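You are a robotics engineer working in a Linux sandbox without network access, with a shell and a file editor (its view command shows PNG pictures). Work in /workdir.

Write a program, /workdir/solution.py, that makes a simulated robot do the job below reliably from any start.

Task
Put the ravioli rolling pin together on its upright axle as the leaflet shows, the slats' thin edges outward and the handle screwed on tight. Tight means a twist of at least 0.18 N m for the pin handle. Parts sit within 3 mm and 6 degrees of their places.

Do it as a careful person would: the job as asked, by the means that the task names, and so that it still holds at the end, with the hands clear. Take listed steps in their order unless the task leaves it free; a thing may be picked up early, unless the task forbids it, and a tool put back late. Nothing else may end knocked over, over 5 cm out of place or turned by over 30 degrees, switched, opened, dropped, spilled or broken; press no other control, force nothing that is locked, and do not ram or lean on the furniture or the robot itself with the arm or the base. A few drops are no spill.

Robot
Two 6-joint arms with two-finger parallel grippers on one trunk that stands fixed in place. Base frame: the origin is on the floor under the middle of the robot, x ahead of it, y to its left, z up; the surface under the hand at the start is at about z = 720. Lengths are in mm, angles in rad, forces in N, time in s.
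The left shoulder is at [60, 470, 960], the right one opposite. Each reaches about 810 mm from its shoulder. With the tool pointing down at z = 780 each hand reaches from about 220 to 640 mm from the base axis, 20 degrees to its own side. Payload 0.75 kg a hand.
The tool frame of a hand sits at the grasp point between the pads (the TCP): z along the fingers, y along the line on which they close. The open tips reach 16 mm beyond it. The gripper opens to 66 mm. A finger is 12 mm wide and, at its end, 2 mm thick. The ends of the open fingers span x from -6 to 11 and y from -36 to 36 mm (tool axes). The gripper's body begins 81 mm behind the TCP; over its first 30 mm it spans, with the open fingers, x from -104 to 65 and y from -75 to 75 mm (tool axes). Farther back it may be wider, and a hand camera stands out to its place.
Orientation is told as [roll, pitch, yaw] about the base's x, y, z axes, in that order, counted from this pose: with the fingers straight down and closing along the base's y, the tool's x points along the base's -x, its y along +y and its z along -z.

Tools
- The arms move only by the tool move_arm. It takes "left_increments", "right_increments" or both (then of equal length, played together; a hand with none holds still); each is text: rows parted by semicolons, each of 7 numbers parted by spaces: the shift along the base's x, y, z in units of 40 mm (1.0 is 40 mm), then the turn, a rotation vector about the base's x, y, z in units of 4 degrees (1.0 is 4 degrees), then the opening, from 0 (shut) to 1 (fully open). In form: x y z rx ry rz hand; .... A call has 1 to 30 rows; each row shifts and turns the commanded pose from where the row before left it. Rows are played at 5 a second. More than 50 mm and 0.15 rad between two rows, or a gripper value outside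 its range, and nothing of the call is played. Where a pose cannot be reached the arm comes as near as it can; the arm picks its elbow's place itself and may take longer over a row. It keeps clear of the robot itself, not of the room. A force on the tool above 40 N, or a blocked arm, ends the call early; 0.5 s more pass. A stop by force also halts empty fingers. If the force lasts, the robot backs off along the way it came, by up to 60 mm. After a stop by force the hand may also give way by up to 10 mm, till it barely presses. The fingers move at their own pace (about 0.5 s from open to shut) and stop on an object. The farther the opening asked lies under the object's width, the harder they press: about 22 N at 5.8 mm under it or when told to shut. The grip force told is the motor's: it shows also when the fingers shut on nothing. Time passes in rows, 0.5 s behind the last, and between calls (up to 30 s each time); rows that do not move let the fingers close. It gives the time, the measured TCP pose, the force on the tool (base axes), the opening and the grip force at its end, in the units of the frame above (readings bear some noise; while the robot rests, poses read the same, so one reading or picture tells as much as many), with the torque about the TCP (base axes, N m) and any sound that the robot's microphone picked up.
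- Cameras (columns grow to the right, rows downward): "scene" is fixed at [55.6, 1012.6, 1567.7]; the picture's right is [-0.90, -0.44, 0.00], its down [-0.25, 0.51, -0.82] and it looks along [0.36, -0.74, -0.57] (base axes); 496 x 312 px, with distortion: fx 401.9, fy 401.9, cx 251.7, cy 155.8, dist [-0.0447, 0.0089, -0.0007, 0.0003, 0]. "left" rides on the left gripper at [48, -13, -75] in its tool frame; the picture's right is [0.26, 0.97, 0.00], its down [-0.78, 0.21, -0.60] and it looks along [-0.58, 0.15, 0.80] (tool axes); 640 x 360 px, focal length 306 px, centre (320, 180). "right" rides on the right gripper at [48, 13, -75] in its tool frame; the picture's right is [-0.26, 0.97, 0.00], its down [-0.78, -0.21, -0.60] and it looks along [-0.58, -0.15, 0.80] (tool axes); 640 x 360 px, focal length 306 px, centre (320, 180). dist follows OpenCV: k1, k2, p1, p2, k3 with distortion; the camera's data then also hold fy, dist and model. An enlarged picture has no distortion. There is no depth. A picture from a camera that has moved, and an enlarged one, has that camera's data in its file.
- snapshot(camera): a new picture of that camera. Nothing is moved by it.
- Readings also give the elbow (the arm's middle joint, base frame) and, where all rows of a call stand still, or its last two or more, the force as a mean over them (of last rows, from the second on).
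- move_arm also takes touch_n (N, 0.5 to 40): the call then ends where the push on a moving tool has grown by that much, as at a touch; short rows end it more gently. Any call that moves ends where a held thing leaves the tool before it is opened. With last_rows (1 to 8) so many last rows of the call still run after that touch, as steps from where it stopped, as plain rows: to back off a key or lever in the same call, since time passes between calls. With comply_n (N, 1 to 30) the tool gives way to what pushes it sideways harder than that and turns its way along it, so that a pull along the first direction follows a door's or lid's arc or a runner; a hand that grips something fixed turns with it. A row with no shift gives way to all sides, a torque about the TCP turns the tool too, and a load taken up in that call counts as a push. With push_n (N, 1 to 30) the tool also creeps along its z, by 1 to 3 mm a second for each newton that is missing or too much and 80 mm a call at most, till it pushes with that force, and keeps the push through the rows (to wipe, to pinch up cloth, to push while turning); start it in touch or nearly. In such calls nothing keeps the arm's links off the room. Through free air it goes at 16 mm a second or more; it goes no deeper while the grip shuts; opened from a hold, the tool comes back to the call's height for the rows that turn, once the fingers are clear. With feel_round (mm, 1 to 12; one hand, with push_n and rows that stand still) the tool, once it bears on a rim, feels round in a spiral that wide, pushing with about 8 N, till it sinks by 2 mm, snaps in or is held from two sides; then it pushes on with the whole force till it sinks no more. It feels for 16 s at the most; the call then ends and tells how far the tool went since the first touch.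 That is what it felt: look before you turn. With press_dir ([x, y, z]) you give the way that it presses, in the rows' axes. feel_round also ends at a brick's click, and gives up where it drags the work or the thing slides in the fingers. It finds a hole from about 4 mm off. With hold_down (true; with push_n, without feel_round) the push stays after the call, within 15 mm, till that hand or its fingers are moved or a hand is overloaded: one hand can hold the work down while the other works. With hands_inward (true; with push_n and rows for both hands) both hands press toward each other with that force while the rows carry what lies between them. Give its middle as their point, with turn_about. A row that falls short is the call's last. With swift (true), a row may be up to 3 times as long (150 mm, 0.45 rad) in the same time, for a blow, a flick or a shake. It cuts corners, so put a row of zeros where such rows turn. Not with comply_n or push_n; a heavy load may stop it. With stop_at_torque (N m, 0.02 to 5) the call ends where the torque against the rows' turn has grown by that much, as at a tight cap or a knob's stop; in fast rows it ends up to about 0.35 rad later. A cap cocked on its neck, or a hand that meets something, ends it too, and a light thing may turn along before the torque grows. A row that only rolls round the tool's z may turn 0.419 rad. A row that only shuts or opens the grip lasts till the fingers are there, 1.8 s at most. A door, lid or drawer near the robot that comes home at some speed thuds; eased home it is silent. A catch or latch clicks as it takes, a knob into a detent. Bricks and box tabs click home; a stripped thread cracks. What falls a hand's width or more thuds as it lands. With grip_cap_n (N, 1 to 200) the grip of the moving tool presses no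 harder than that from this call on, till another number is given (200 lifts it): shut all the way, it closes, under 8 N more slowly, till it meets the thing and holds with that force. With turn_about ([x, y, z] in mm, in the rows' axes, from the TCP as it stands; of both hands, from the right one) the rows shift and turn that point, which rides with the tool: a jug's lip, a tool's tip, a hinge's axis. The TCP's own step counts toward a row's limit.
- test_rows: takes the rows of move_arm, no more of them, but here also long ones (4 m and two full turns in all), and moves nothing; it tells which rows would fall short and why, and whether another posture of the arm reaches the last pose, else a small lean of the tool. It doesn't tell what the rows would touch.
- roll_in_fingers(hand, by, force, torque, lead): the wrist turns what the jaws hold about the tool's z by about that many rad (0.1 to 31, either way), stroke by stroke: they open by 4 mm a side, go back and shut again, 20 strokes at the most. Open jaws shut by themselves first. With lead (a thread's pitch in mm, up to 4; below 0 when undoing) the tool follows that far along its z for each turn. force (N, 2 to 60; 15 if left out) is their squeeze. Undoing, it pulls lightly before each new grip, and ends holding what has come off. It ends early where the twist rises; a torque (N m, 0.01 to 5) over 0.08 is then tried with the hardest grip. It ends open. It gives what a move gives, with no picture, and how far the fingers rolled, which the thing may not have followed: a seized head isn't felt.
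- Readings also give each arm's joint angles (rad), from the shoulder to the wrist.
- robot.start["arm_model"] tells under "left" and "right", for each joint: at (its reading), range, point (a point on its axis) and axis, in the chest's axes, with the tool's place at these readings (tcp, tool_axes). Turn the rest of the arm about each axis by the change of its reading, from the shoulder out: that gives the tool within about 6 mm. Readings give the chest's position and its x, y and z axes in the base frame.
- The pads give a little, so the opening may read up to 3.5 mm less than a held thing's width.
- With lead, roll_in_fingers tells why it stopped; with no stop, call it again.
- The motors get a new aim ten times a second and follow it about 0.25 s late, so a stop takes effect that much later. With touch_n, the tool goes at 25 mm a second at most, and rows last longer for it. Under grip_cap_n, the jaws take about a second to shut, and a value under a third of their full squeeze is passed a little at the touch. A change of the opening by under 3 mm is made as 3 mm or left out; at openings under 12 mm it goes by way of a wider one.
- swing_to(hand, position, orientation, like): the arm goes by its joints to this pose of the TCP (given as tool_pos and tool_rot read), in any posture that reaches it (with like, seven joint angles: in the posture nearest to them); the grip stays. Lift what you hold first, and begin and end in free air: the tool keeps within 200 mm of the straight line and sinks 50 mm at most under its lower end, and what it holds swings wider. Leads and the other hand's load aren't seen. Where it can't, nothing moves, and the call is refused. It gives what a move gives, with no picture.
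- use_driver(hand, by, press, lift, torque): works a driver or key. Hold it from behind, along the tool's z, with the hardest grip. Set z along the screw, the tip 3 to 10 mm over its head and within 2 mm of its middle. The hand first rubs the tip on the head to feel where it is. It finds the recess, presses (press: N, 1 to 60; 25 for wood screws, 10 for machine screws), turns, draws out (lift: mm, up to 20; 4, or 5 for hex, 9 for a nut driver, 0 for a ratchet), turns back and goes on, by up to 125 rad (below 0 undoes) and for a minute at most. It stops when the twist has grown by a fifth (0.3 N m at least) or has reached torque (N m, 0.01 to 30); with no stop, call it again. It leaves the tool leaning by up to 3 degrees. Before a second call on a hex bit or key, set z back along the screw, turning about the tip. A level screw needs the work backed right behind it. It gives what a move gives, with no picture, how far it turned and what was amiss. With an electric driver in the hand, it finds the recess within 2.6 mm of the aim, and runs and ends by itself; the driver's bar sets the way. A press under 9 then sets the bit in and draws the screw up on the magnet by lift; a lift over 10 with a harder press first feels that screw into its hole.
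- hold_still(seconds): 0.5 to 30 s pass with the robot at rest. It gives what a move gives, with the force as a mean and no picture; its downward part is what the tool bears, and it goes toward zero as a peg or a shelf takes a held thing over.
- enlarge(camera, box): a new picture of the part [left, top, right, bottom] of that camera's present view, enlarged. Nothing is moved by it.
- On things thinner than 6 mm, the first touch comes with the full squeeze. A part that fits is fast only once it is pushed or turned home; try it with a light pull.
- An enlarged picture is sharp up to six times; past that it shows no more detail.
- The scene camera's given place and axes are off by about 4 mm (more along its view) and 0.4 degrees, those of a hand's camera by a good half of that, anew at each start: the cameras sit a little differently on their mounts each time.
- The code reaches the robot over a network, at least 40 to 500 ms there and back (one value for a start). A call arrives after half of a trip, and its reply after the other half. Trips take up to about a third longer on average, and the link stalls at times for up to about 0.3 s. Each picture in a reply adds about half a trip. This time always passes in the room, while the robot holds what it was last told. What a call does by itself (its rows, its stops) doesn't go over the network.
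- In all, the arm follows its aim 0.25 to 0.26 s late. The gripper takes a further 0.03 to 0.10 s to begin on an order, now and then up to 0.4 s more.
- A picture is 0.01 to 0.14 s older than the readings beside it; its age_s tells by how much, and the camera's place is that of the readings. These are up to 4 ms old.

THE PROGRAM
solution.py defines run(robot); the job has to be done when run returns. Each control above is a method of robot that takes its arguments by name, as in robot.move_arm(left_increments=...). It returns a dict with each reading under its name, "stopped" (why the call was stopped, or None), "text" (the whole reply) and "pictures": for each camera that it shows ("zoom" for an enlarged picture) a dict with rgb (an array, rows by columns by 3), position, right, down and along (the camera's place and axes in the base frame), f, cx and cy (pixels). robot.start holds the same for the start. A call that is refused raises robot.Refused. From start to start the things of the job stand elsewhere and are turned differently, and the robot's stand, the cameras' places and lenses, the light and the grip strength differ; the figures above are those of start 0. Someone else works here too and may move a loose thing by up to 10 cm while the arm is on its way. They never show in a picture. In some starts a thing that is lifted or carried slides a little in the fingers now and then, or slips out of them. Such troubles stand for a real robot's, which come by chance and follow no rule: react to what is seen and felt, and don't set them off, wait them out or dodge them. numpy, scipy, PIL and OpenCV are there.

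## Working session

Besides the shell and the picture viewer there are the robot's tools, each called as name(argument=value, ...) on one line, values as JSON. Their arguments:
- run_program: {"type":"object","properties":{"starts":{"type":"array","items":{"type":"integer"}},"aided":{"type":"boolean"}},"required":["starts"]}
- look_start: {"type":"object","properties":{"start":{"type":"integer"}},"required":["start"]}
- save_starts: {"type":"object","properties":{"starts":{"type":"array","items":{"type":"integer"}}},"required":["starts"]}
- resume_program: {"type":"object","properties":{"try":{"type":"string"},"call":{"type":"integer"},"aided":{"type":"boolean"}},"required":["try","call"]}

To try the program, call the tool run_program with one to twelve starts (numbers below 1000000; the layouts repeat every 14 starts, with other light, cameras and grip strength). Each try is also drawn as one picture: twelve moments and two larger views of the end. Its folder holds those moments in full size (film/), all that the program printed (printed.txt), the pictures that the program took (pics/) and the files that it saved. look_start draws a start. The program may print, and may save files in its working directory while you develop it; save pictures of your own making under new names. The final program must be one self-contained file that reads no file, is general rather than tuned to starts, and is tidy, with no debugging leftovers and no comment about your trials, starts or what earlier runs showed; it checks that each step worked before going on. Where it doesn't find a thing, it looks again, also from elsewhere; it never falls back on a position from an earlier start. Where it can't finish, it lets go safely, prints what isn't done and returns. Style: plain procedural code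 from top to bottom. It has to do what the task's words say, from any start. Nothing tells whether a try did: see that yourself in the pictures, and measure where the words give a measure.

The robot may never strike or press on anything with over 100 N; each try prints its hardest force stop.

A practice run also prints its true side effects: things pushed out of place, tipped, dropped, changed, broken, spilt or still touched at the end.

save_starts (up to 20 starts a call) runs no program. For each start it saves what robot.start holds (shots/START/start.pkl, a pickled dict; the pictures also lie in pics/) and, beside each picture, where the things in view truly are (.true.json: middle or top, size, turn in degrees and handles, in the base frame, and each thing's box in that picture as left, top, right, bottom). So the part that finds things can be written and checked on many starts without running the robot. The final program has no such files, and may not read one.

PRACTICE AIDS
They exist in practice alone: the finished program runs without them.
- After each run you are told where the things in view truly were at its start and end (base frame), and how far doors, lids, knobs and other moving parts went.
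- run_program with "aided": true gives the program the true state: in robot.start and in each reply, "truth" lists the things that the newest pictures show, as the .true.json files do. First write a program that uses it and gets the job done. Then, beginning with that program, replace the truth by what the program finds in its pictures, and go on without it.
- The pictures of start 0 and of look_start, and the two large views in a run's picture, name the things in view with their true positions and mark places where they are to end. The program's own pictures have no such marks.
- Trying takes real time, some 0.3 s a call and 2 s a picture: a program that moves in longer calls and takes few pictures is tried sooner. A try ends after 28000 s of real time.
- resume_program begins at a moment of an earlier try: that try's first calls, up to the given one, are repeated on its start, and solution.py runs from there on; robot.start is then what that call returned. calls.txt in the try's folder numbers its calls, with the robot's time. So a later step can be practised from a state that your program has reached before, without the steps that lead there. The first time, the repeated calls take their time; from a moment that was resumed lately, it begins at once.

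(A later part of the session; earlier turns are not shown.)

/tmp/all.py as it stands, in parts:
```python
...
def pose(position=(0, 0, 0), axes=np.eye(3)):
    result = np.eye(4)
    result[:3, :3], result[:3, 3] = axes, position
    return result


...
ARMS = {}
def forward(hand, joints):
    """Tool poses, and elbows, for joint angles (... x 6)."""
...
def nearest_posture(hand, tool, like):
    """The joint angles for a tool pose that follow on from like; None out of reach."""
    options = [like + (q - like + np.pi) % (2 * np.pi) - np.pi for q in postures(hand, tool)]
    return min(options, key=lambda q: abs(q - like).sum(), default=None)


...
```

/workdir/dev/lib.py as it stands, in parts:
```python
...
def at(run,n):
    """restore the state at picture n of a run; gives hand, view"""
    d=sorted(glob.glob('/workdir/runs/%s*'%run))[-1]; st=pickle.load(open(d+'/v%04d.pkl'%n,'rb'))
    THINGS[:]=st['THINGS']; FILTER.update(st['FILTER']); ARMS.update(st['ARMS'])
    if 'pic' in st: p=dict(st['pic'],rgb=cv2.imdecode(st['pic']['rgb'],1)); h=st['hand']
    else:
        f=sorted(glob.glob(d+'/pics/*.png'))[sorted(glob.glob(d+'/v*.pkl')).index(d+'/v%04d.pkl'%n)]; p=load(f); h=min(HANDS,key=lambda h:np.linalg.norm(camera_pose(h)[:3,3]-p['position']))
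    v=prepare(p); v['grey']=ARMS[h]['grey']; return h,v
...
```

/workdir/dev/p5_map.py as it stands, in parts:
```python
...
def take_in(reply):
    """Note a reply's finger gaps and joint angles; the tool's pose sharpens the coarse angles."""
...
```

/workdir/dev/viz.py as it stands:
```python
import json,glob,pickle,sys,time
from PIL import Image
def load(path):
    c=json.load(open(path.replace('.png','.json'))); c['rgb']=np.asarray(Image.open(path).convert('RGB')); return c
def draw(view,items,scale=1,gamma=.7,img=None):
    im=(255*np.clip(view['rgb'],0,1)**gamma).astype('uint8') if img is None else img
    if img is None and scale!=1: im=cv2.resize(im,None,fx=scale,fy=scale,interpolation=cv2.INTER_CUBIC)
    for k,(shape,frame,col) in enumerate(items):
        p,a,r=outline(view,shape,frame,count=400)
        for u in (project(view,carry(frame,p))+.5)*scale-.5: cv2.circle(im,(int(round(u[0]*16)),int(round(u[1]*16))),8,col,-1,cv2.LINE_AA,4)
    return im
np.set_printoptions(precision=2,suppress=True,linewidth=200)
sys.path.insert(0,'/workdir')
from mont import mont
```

```bash
cd /workdir && cat > dev/t14.py <<'EOF'
exec(open('/workdir/dev/lib.py').read())
run,a,b=sys.argv[1],int(sys.argv[2]),int(sys.argv[3]); h=sys.argv[4] if len(sys.argv)>4 else 'left'
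d=sorted(glob.glob('/workdir/runs/%s*'%run))[-1]
at(run,int(sorted(glob.glob(d+'/v*.pkl'))[0][-8:-4])); log=pickle.load(open(d+'/log.pkl','rb')); C=None
f=lambda x:' '.join('%6.1f'%v for v in x)
for n,name,k,r in log:
    if name=='swing_to' and k['hand']==h: c=np.delete(k['like'],2); C=forward(h,c)[0]; c0=c
    elif name=='move_arm' and h+'_increments' in k and C is not None:
        for row in k[h+'_increments'].split(';'):
            x=np.array(row.split(),float); C=pose(C[:3,3]+40*x[:3],Rotation.from_rotvec(np.radians(4*x[3:6])).as_matrix()@C[:3,:3])
        c0=c; c=nearest_posture(h,C,c)
    else: continue
    q0=ARMS[h]['joints']; take_in(r); q=ARMS[h]['joints']
    if a<=n<=b: print(n,'dc',f((c-c0)*1e3),'| dq',f((q-q0)*1e3),'| lead',f((c-q)*1e3))
EOF
python3 dev/t14.py 012 58 97
```

```text
59 dc  -69.8  196.4 -289.9   58.2   66.1 -113.4 | dq  -55.8  169.1 -270.7   48.9   63.2 -108.1 | lead   -5.8  -14.0  -13.1   -3.7   -5.2   -5.4
60 dc   11.9  -37.0   53.4   -0.0  -32.4   11.2 | dq   -0.0   -6.3   30.3    0.2  -26.1    3.1 | lead    6.2  -44.7   10.0   -3.9  -11.6    2.7
61 dc    1.1   -1.6   10.0   -6.3   -5.1  -11.6 | dq   -0.2   -5.6   16.8   -0.2  -10.8   -9.8 | lead    7.4  -40.7    3.1  -10.0   -5.9    0.9
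62 dc    1.3   30.2  -18.6   -0.0    4.3    9.3 | dq    1.5    4.7   -3.4   -3.8    1.6    3.1 | lead    7.2  -15.2  -12.1   -6.2   -3.3    7.1
63 dc   -0.0  -26.2   -3.0    5.9    4.0    4.2 | dq    2.5    0.0   -7.0    2.2    4.8    6.8 | lead    4.6  -41.4   -8.1   -2.4   -4.1    4.6
64 dc  -12.8   -0.7   15.3    1.3   -2.7   -6.2 | dq   -0.9   -5.0   10.0    2.6   -0.6    0.5 | lead   -7.3  -37.1   -2.9   -3.8   -6.2   -2.1
65 dc   -1.9   26.2  -11.3   -7.5    0.0   -3.1 | dq   -4.8    0.1   -0.0   -1.2   -7.5   -3.6 | lead   -4.4  -10.9  -14.2  -10.2    1.2   -1.6
66 dc   14.4    4.3   -6.1   -0.0    1.9    6.7 | dq    2.0    2.1   -0.6   -5.8    0.6    2.1 | lead    8.1   -8.8  -19.6   -4.4    2.5    3.0
67 dc    0.9    2.1   -5.4    6.2    6.6   -6.2 | dq    2.0    2.4   -0.8   -0.0    4.1    0.9 | lead    7.0   -9.1  -24.2    1.8    5.0   -4.1
69 dc  -13.6  -28.5   -6.6    3.5    7.3    8.7 | dq   -4.4    2.8  -17.0   10.9   12.9   -1.1 | lead   -2.2  -40.4  -13.8   -5.6   -0.6    5.7
70 dc   11.4   -3.3   21.3  -12.0  -11.2    2.7 | dq    1.7   -0.5   -0.6  -10.5   -3.4    0.3 | lead    7.5  -43.1    8.1   -7.1   -8.5    8.0
71 dc    0.5   -2.8   11.0    4.6   -2.3    2.4 | dq    0.4   -5.5   22.8   -3.5  -13.1    9.6 | lead    7.6  -40.4   -3.8    1.0    2.4    0.8
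72 dc   -0.0   34.0  -21.9    6.6    7.8  -12.1 | dq    1.2    2.3    0.1    7.0    4.1   -6.6 | lead    6.4   -8.7  -25.8    0.6    6.1   -4.7
73 dc   -9.7    0.0  -12.0   -0.0    6.7   -0.6 | dq    0.1    1.1   -7.1    3.4    4.9   -2.9 | lead   -3.5   -9.8  -30.7   -2.7    7.9   -2.3
74 dc   -1.3  -31.3   -1.6   -8.1    1.8    5.5 | dq   -1.0    2.4  -17.5  -10.1    9.2    2.6 | lead   -3.8  -43.5  -14.8   -0.7    0.4    0.6
75 dc   -0.0   -3.1   23.6    7.7   -5.5   -0.0 | dq   -0.4   -5.8   12.0    4.8   -5.6   -1.7 | lead   -3.4  -40.7   -3.2    2.1    0.5    2.3
76 dc   -0.0   34.8    0.5    1.5   -1.8   -0.2 | dq    0.2    0.6   19.7    4.9  -12.4    2.0 | lead   -3.5   -6.6  -22.4   -1.2   11.0    0.1
78 dc   -0.0   -0.0  -10.1   -0.6   -1.6    0.0 | dq   -0.1    7.2   -9.0    2.7    8.9   -1.7 | lead   -3.5  -13.8  -23.5   -4.5    0.5    1.8
79 dc    0.0  -34.2   -8.7   -3.8   -0.0    0.3 | dq   -0.2   -5.4  -21.3   -3.7    3.7   -1.3 | lead   -3.2  -42.6  -10.9   -4.5   -3.2    3.4
80 dc   -0.0   -1.9    9.1    0.0    6.7    3.3 | dq    0.0   -7.0    5.2   -1.6   12.2    4.9 | lead   -3.3  -37.5   -7.0   -2.9   -8.7    1.8
81 dc   -0.0   36.0    7.5    3.3  -15.9   -5.7 | dq    0.1    9.9    9.1   -0.0  -22.9   -0.0 | lead   -3.4  -11.3   -8.6    0.4   -1.7   -3.8
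82 dc    0.0  -30.9   -3.9    1.6    9.2   -1.5 | dq   -0.6   -1.3   -4.7   10.0   12.0   -9.0 | lead   -2.8  -40.9   -7.8   -8.0   -4.5    3.7
83 dc   11.0   -3.4    2.3   -4.9   -2.2    5.6 | dq    0.3   -0.2   -5.2   -3.1    6.8    2.0 | lead    7.8  -44.2   -0.3   -9.8  -13.5    7.3
84 dc   -0.0   -3.2    8.3   -5.3  -11.8    5.5 | dq    1.7   -8.3    9.9   -9.1  -18.9    6.9 | lead    6.1  -39.1   -1.9   -6.0   -6.4    5.9
85 dc  -11.4   32.9   -7.5    1.8    9.0   -3.6 | dq    0.1    0.8    6.5   -2.1   -3.6    3.2 | lead   -5.4   -7.1  -15.9   -2.0    6.2   -0.9
87 dc   -1.8    2.1   -3.5    6.4    7.6   -3.9 | dq   -1.4    2.6    0.6    4.4    7.6    0.1 | lead   -5.8   -7.5  -20.0   -0.0    6.2   -4.9
88 dc   -0.0  -32.0   -4.1    2.0   -0.0   -4.0 | dq   -0.2   -0.4   -7.2    5.0    7.1   -6.7 | lead   -5.6  -39.1  -16.9   -3.0   -0.9   -2.2
89 dc    0.0    0.0   18.1   -6.0  -12.6   10.8 | dq   -0.3   -1.9    9.2   -2.0  -15.9   -0.1 | lead   -5.3  -37.2   -8.0   -7.0    2.4    8.7
90 dc    0.0   31.6  -15.0   -1.0   12.5    2.8 | dq   -0.1    2.4   -1.8   -1.3   12.1    6.5 | lead   -5.2   -7.9  -21.3   -6.7    2.8    5.0
91 dc    0.0  -31.7   -4.3   -0.0   -3.8  -10.9 | dq   -0.8   -3.7   -2.6   -4.0   -5.5   -2.7 | lead   -4.4  -35.9  -23.0   -2.7    4.5   -3.2
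92 dc   13.3   31.2   -1.7    4.0    0.4   -1.0 | dq    1.2    6.8   -8.2    0.1    2.0   -1.8 | lead    7.6  -11.5  -16.4    1.1    2.9   -2.5
93 dc    0.0  -27.9   15.0    4.1   -0.0    8.2 | dq    1.7   -0.1    0.1    4.0    7.2    1.9 | lead    5.9  -39.4   -1.6    1.3   -4.3    3.8
94 dc  -13.6   -3.5    6.4   -0.0    1.7   -7.5 | dq   -3.6   -1.0    5.8    8.1    5.3   -9.2 | lead   -4.0  -41.8   -1.0   -6.8   -7.9    5.5
96 dc   12.6   38.0  175.9  -59.8 -175.9  109.4 | dq    0.5   11.6  165.7  -57.1 -175.0  105.0 | lead    8.1  -15.4    9.2   -9.5   -8.8    9.9
97 dc    0.0   45.8   90.6  -58.9 -115.5   93.2 | dq    1.1   40.4  106.0  -65.1 -127.4   98.0 | lead    7.0  -10.1   -6.3   -3.3    3.1    5.1
```

```bash
cd /workdir && ls && ls dev runs && wc -l dev/*.py && cat build.sh
```

```text
__pycache__
build.sh
dev
mont.py
pics
runs
shots
solution.py
start0
tab.py
v.py
dev:
cal.pkl
e1.py
e2.py
e3.py
k0.py
lib.py
meas.py
p1_geom.py
p2_shapes.py
p3_edges.py
p4_arm.py
p5_map.py
p6_move.py
p7_look.py
p8_work.py
p9_run.py
t1.py
t10.py
t11.py
t12.py
t13.py
t14.py
t2.py
t3.py
t4.py
t5.py
t6.py
t7.py
t8.py
t9.py
viz.py
wrap.py
x1.py

runs:
002_start1
003_start0
004_start0
005_start0
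006_start0
007_start0
008_start0
008_start4
008_start8
009_start0
009_start7
010_start0
011_start0
012_start0
    19 dev/e1.py
    35 dev/e2.py
    63 dev/e3.py
    30 dev/k0.py
    35 dev/lib.py
    25 dev/meas.py
    60 dev/p1_geom.py
   100 dev/p2_shapes.py
   164 dev/p3_edges.py
   108 dev/p4_arm.py
   352 dev/p5_map.py
   213 dev/p6_move.py
    75 dev/p7_look.py
   258 dev/p8_work.py
    52 dev/p9_run.py
    12 dev/t1.py
    17 dev/t10.py
    56 dev/t11.py
    26 dev/t12.py
    13 dev/t13.py
    14 dev/t14.py
    11 dev/t2.py
    49 dev/t3.py
    34 dev/t4.py
    38 dev/t5.py
     8 dev/t6.py
    42 dev/t7.py
    25 dev/t8.py
    21 dev/t9.py
    14 dev/viz.py
    73 dev/wrap.py
    16 dev/x1.py
  2058 total
#!/bin/bash
# build.sh            -> final program;  build.sh dev [x.py] -> with logging harness (and an experiment)
cd /workdir
cat dev/p[0-9]_*.py > /tmp/all.py
if [ "$1" = dev ]; then cat /tmp/all.py dev/wrap.py $2 > solution.py; else grep -v '^ *\(say\|mark\)(' /tmp/all.py > solution.py; fi
python3 -m py_compile solution.py && (python3 -m pyflakes solution.py 2>/dev/null | head); wc -l solution.py
```

```bash
cd /workdir && cat dev/p1_geom.py dev/p2_shapes.py dev/p3_edges.py
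```

```text
import itertools

import cv2
import numpy as np
from scipy.spatial.transform import Rotation

# ---------------------------------------------------------------- poses (4 x 4, mm and rad)

UP = np.array([0.0, 0.0, 1.0])
TOOL_DOWN = np.diag([-1.0, 1.0, -1.0])


def pose(position=(0, 0, 0), axes=np.eye(3)):
    result = np.eye(4)
    result[:3, :3], result[:3, 3] = axes, position
    return result


def turn(axis, angle):
    """Rotation matrices about axis 0, 1 or 2; angle may be an array."""
    result = np.zeros(np.shape(angle) + (3, 3))
    a, b = (axis + 1) % 3, (axis + 2) % 3
    result[..., axis, axis] = 1
    result[..., a, a] = result[..., b, b] = np.cos(angle)
    result[..., b, a] = np.sin(angle)
    result[..., a, b] = -np.sin(angle)
    return result


def inverse(frame):
    return pose(-frame[:3, :3].T @ frame[:3, 3], frame[:3, :3].T)


def carry(frame, points):
    return np.asarray(points, float) @ frame[:3, :3].T + frame[:3, 3]


def nudge(frame, step):
    """The frame shifted by step[:3] and turned by step[3:], in its own axes."""
    return frame @ pose(step[:3], cv2.Rodrigues(np.array(step[3:], float))[0])


def offset(frame, other):
    """The step that nudges frame onto other."""
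    between = inverse(frame) @ other
    return np.r_[between[:3, 3], Rotation.from_matrix(between[:3, :3]).as_rotvec()]


def shifted(frame, shift):
    return pose(frame[:3, 3] + shift, frame[:3, :3])


def unit(vectors):
    return vectors / (np.linalg.norm(vectors, axis=-1, keepdims=True) + 1e-12)


def tool_axes(azimuth, lean, camera_above):
    """Tool axes that lean from straight down toward an azimuth, the jaws closing level."""
    return turn(2, azimuth) @ turn(1, np.pi - lean) @ turn(2, np.pi * camera_above)

# ---------------------------------------------------------------- shapes of the parts


def loft(rings):
    """A surface through rings of points: up the outside, then down the inside.

    It holds each edge with the normals of its two faces, and triangles to test what it hides.
    A flat band may be any polygon with holes: its triangles carry signs that cancel outside it.
    """
    rings = np.array(rings, float)
    ahead = np.roll(rings, -1, axis=1)
    a, b, c, d = rings[:-1], ahead[:-1], ahead[1:], rings[1:]
    normals = np.cross(c - a, d - b)
    flat = np.ptp(np.concatenate([a, d], axis=1)[..., 2], axis=1) < 1e-9
    normals[flat] = normals[flat].sum(axis=1, keepdims=True) * UP
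    normals = unit(normals)
    count = len(normals) - (not np.allclose(rings[0], rings[-1]))
    edges = np.concatenate([
        np.stack([a, d, normals, np.roll(normals, 1, axis=1)], axis=2),
        np.stack([d, c, normals, np.roll(normals, -1, axis=0)], axis=2)[:count]]).reshape(-1, 4, 3)
    faces = np.concatenate([np.stack([a, b, c, normals], axis=2), np.stack([a, c, d, normals], axis=2)]).reshape(-1, 4, 3)
    area = np.einsum("ij,ij->i", np.cross(faces[:, 1] - faces[:, 0], faces[:, 2] - faces[:, 0]), faces[:, 3])
    real = (np.linalg.norm(edges[:, 1] - edges[:, 0], axis=1) > 1e-6) & (np.einsum("ij,ij->i", edges[:, 2], edges[:, 3]) < 0.99999)
    return {"edges": edges[real], "faces": faces[abs(area) > 1e-6], "signs": np.sign(area[abs(area) > 1e-6])}


def joined(*shapes):
    return {key: np.concatenate([shape[key] for shape in shapes]) for key in shapes[0]}


def moved(shape, frame):
    edges, faces = shape["edges"] @ frame[:3, :3].T, shape["faces"] @ frame[:3, :3].T
    edges[:, :2] += frame[:3, 3]
    faces[:, :3] += frame[:3, 3]
    return {"edges": edges, "faces": faces, "signs": shape["signs"]}


def ring(outline, z):
    return np.c_[np.array(outline, float), np.full(len(outline), z)]


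def fourfold(quarter):
    return np.vstack([np.array(quarter, float) @ turn(2, k * np.pi / 2)[:2, :2].T for k in range(4)])


def circle(radius, count=32):
    angles = np.arange(count) * 2 * np.pi / count
    return radius * np.c_[np.cos(angles), np.sin(angles)]


def lathe(profile):
    return loft([ring(circle(radius), z) for radius, z in profile])


def prism(levels):
    """A closed solid through (outline, z) levels."""
    middle = [np.tile(np.mean(levels[i][0], axis=0), (len(levels[i][0]), 1)) for i in (0, -1)]
    return loft([ring(middle[0], levels[0][1])] + [ring(*level) for level in levels] + [ring(middle[1], levels[-1][1])])


def disc_shape():
    arc = np.linspace(0.092, np.pi / 2 - 0.092, 8)
    rim = fourfold(np.vstack([[(15.2, -5.8), (15.2, 5.8)], 29 * np.c_[np.cos(arc), np.sin(arc)]]))
    hole = fourfold(np.c_[np.full(10, 7.15), np.linspace(-7.15, 7.15, 11)[:-1]])
    return loft([ring(rim, -4), ring(rim, 4), ring(hole, 4), ring(hole, -4), ring(rim, -4)])


def slat_shape():
    body = [(-7, -5.5), (7, -2), (7, 2), (-7, 5.5)]
    end = [(-5.3, -4), (5.3, -1.1), (5.3, 1.1), (-5.3, 4)]
    return prism([(end, -75.8), (body, -70.3), (body, 70.3), (end, 75.8)])


def axle_shape():
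    stand = [(0, 0), (50, 0), (50, 7.6), (27, 7.6), (27, 57.3), (13, 57.3), (13, 64), (10.5, 76), (15, 88)]
    shaft, top = fourfold([(6.95, -6), (6.95, 6)]), fourfold([(5, -4.1), (5, 4.1)])
    return joined(lathe(stand + [(29, 88), (29, 96), (0, 96)]), prism([(shaft, 96), (shaft, 250.6), (top, 253.7)]),
                  lathe([(0, 253.7), (3.75, 253.7), (3.75, 268), (3, 270), (0, 270)]))


def finger_shape(side, whole):
    """A finger in the tool's axes, from its pad: all of it, or only the straight end."""
    levels = [(-66, -25, 29, 7, 33), (-57, -25, 33, 7, 33), (-47, -25, 29, 6, 30)][:3 * whole]
    levels += [(-36, -20.3, 17.8, 5.2, 24.7), (16, -1.8, 9, 0, 0.05)]
    return prism([(np.array([(x0, y0 * side), (x1, y0 * side), (x1, y1 * side), (x0, y1 * side)])[::side], z)
                  for z, x0, x1, y0, y1 in levels])


FINGERS = {side: finger_shape(side, True) for side in (1, -1)}
FINGER_ENDS = {side: finger_shape(side, False) for side in (1, -1)}
SHAPES = {
    "disc": disc_shape(),
    "slat": slat_shape(),
    "axle": axle_shape(),
    "sleeve": lathe([(14, -20), (14, 20), (9.5, 20), (9.5, -20), (14, -20)]),
    "collar": lathe([(29, -4), (29, 4), (9.5, 4), (9.5, -4), (29, -4)]),
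    "handle": lathe([(0, -40), (15, -40), (10.5, -28), (13, -16), (13, 34), (9.5, 40), (0, 40)]),
    "holder": prism([(fourfold([(50, 50)]), 0), (fourfold([(50, 50)]), 55)]),
}

# ---------------------------------------------------------------- fitting shapes to pictures

DICE = np.random.default_rng(0)


def prepare(picture):
    """A picture with what the fits need: its colours, and how much warmer than grey they are."""
    rgb = cv2.GaussianBlur(picture["rgb"].astype(np.float32) / 255, (0, 0), 0.8)
    level = rgb.mean(axis=2)
    warmth = (rgb[..., 0] - rgb[..., 2]) / (3 * level + 0.12)
    return {"rgb": rgb, "level": level, "warmth": warmth, "f": picture["f"],
            "centre": np.array([picture["cx"], picture["cy"]]) - 0.5, "size": np.array(level.shape[::-1]),
            "read": pose(picture["position"], Rotation.from_matrix(
                np.array([picture["right"], picture["down"], picture["along"]]).T).as_matrix())}


def project(view, points):
    return points[..., :2] / np.maximum(points[..., 2:], 1.0) * view["f"] + view["centre"]


def sample(image, pixels):
    flat = pixels.reshape(len(pixels), -1, 2).astype(np.float32)
    values = cv2.remap(image, flat, None, cv2.INTER_LINEAR, borderMode=cv2.BORDER_REPLICATE)
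    return values.reshape(pixels.shape[:-1] + image.shape[2:])


def hidden(points, shape, frame):
    """Which points (camera axes) lie behind a shape that stands at frame."""
    eye = inverse(frame)[:3, 3]
    facing = np.einsum("ij,ij->i", eye - shape["faces"][:, 0], shape["faces"][:, 3]) > 1e-6
    corners = carry(frame, shape["faces"][facing, :3])
    if len(corners) == 0:
        return np.zeros(len(points), bool)
    nearer = points - 0.3 * unit(points)
    shares = (np.linalg.inv(corners.transpose(0, 2, 1)).reshape(-1, 3) @ nearer.T).reshape(len(corners), 3, -1)
    behind = (shares.min(axis=1) > 0) & (shares.sum(axis=1) > 1)
    return shape["signs"][facing] @ behind > 0.5


def outline(view, shape, frame, blockers=(), count=260):
    """Points on the visible edges of a shape, their directions, and which are on its silhouette.

    On the silhouette the direction is such that edge_normals points away from the shape.
    """
    start, end, first, second = shape["edges"].transpose(1, 0, 2)
    sight = inverse(frame)[:3, 3] - start
    front = np.c_[np.einsum("ij,ij->i", sight, first), np.einsum("ij,ij->i", sight, second)] > 0
    rim = front[:, 0] != front[:, 1]
    used = rim | (front[:, 0] & (np.einsum("ij,ij->i", first, second) < 0.83))
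    start, end, rim, outward = start[used], end[used], rim[used], (first + second)[used]
    lengths = np.r_[0, np.cumsum(np.linalg.norm(np.cross(end - start, unit(sight[used])), axis=1) + 1e-9)]
    places = np.interp((np.arange(6 * count) + 0.5) * lengths[-1] / (6 * count), lengths, np.arange(len(lengths)))
    index = places.astype(int)
    points = start[index] + (places - index)[:, None] * (end - start)[index]
    pixels = project(view, carry(frame, points))
    keep = np.flatnonzero(((pixels > 3) & (pixels < view["size"] - 4)).all(axis=1) & (carry(frame, points)[:, 2] > 15))
    keep = keep[::max(1, len(keep) // count)]
    for other, where in [(shape, frame), *blockers]:
        keep = keep[~hidden(carry(frame, points[keep]), other, where)]
    index = index[keep]
    along = unit(end - start)[index]
    along *= np.sign(np.einsum("ij,ij->i", np.cross(along, sight[used][index]), outward[index]) + 1e-12)[:, None]
    return points[keep], along, rim[index]


def edge_normals(view, frame, points, along):
    pixels = project(view, carry(frame, points))
    tangent = unit(project(view, carry(frame, points + 0.1 * along)) - pixels)
    return pixels, np.c_[-tangent[:, 1], tangent[:, 0]]


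def edge_strength(view, pixels, normals, rim, span):
    """How much the picture looks like a part's edge across these pixels (0 to 1).

    pixels is edges x trials x 2. A silhouette counts more where the inside is the warmer side.
    """
    inner, outer = pixels - span * normals[:, None], pixels + span * normals[:, None]
    levels = sample(view["level"], inner), sample(view["level"], outer)
    contrast = abs(levels[0] - levels[1]) / (levels[0] + levels[1] + 0.1)
    warmer = sample(view["warmth"], inner) - sample(view["warmth"], outer)
    wooden = np.clip((sample(view["warmth"], inner) - view.get("grey", 0)) / 0.06, 0.25, 1)
    return wooden * np.tanh(4 * contrast + np.where(rim[:, None], 8 * np.maximum(warmer, 0), 0))


def search_pose(view, frame, spread, points, along, rim):
    """The nudge within a covariance that lays the edges best on the picture, from coarse to fine."""
    few = slice(None, None, max(1, len(points) // 70))
    pixels, normals = edge_normals(view, frame, points[few], along[few])
    root = np.linalg.cholesky(spread)
    slopes = pixel_slopes(view, frame, points[few]) @ root
    _, sizes, axes = np.linalg.svd(np.einsum("ni,nij->nj", normals, slopes), full_matrices=False)
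    sizes, slopes = sizes / np.sqrt(len(pixels)) + 1e-9, slopes @ axes.T
    span = max(1.5, 0.45 * sizes[:2].mean())
    trials = np.vstack([np.zeros(6), 1.3 * DICE.normal(size=(int(np.clip(150 * np.prod(1 + sizes / span), 200, 5000)), 6))])
    trials *= sizes > 0.3 * span
    while True:
        scores = edge_strength(view, pixels[:, None] + (slopes @ trials.T).transpose(0, 2, 1), normals, rim[few], span)
        order = np.argsort(0.003 * (trials ** 2).sum(axis=1) - scores.mean(axis=0))
        if span <= 1.5:
            return root @ axes.T @ trials[order[0]]
        span = max(1.5, 0.7 * span)
        trials = np.repeat(trials[order[:40]], 25, axis=0)
        trials[np.arange(1000) % 25 > 0] += DICE.normal(size=(960, 6)) * np.minimum(0.5, 0.6 * span / sizes)


def edge_candidates(view, pixels, normals, rim, reach):
    """The four strongest edges across each pixel: their distances along the normal, and strengths."""
    steps = np.arange(-reach - 2, reach + 3)
    line = pixels[:, None] + steps[:, None] * normals[:, None]
    aside = 1.3 * normals[:, None, ::-1] * [1, -1]
    colours = sum(sample(view["rgb"], line + k * aside) for k in (-1, 0, 1))
    slope = np.linalg.norm(colours[:, 2:] - colours[:, :-2], axis=2)
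    left, middle, right = slope[:, :-2], slope[:, 1:-1], slope[:, 2:]
    peak = (middle > left) & (middle >= right)
    strength = peak * edge_strength(view, line[:, 2:-2], normals, rim, 2.0)
    places = steps[2:-2] + peak * 0.5 * (left - right) / np.minimum(left - 2 * middle + right, -1e-9)
    order = np.argsort(-strength, axis=1)[:, :4]
    return np.take_along_axis(places, order, 1), np.take_along_axis(strength, order, 1)


def pixel_slopes(view, frame, points):
    """How the pixels of points move with a nudge of their frame: points x 2 x 6."""
    seen = carry(frame, points)
    lens = np.zeros((len(points), 2, 3))
    lens[:, 0, 0] = lens[:, 1, 1] = 1
    lens[:, :, 2] = -seen[:, :2] / seen[:, 2:]
    lens = (lens * view["f"] / seen[:, 2, None, None]) @ frame[:3, :3]
    return np.concatenate([lens, np.cross(points[:, None], lens)], axis=2)


def fit_shape(view, shape, guess, spread, blockers=()):
    """Fit a shape (at guess in camera axes, with that covariance) to the edges in a picture.

    Gives its pose, what the edges alone tell (information and pull about that pose) and the
    share of its visible edges that were found; None where too little of it is in view.
    """
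    points, along, rim = outline(view, shape, guess, blockers)
    if len(points) < 25:
        return None
    prior = np.linalg.inv(spread)
    frame = nudge(guess, search_pose(view, guess, spread, points, along, rim))
    scale = view["f"] / np.median(carry(guess, points)[:, 2])
    grain = 0.45 + 0.035 * scale
    for width in np.geomspace(2 + 0.3 * scale, 1.6 * grain, 4):
        points, along, rim = outline(view, shape, frame, blockers)
        if len(points) < 25:
            return None
        origin, normals = edge_normals(view, frame, points, along)
        places, strength = edge_candidates(view, origin, normals, rim, int(2.5 * width) + 2)
        for _ in range(4):
            moved = np.einsum("ij,ij->i", project(view, carry(frame, points)) - origin, normals)
            misses = places - moved[:, None]
            support = strength / (1 + (misses / width) ** 2) ** 2
            miss = np.take_along_axis(misses, support.argmax(axis=1)[:, None], 1)[:, 0]
            support = support.max(axis=1)
            rows = np.einsum("ni,nij->nj", normals, pixel_slopes(view, frame, points))
            weights = support / grain ** 2 * min(1, 30 / len(points))
            information, pull = rows.T @ (weights[:, None] * rows), rows.T @ (weights * miss)
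            step = np.linalg.solve(information + prior, pull + prior @ offset(frame, guess))
            frame = nudge(frame, step)
    found = (support > 0.12) & (abs(miss) < 1.5 * width)
    return {"frame": frame, "information": information, "pull": pull - information @ step,
            "share": found.mean(), "count": len(points)}
```

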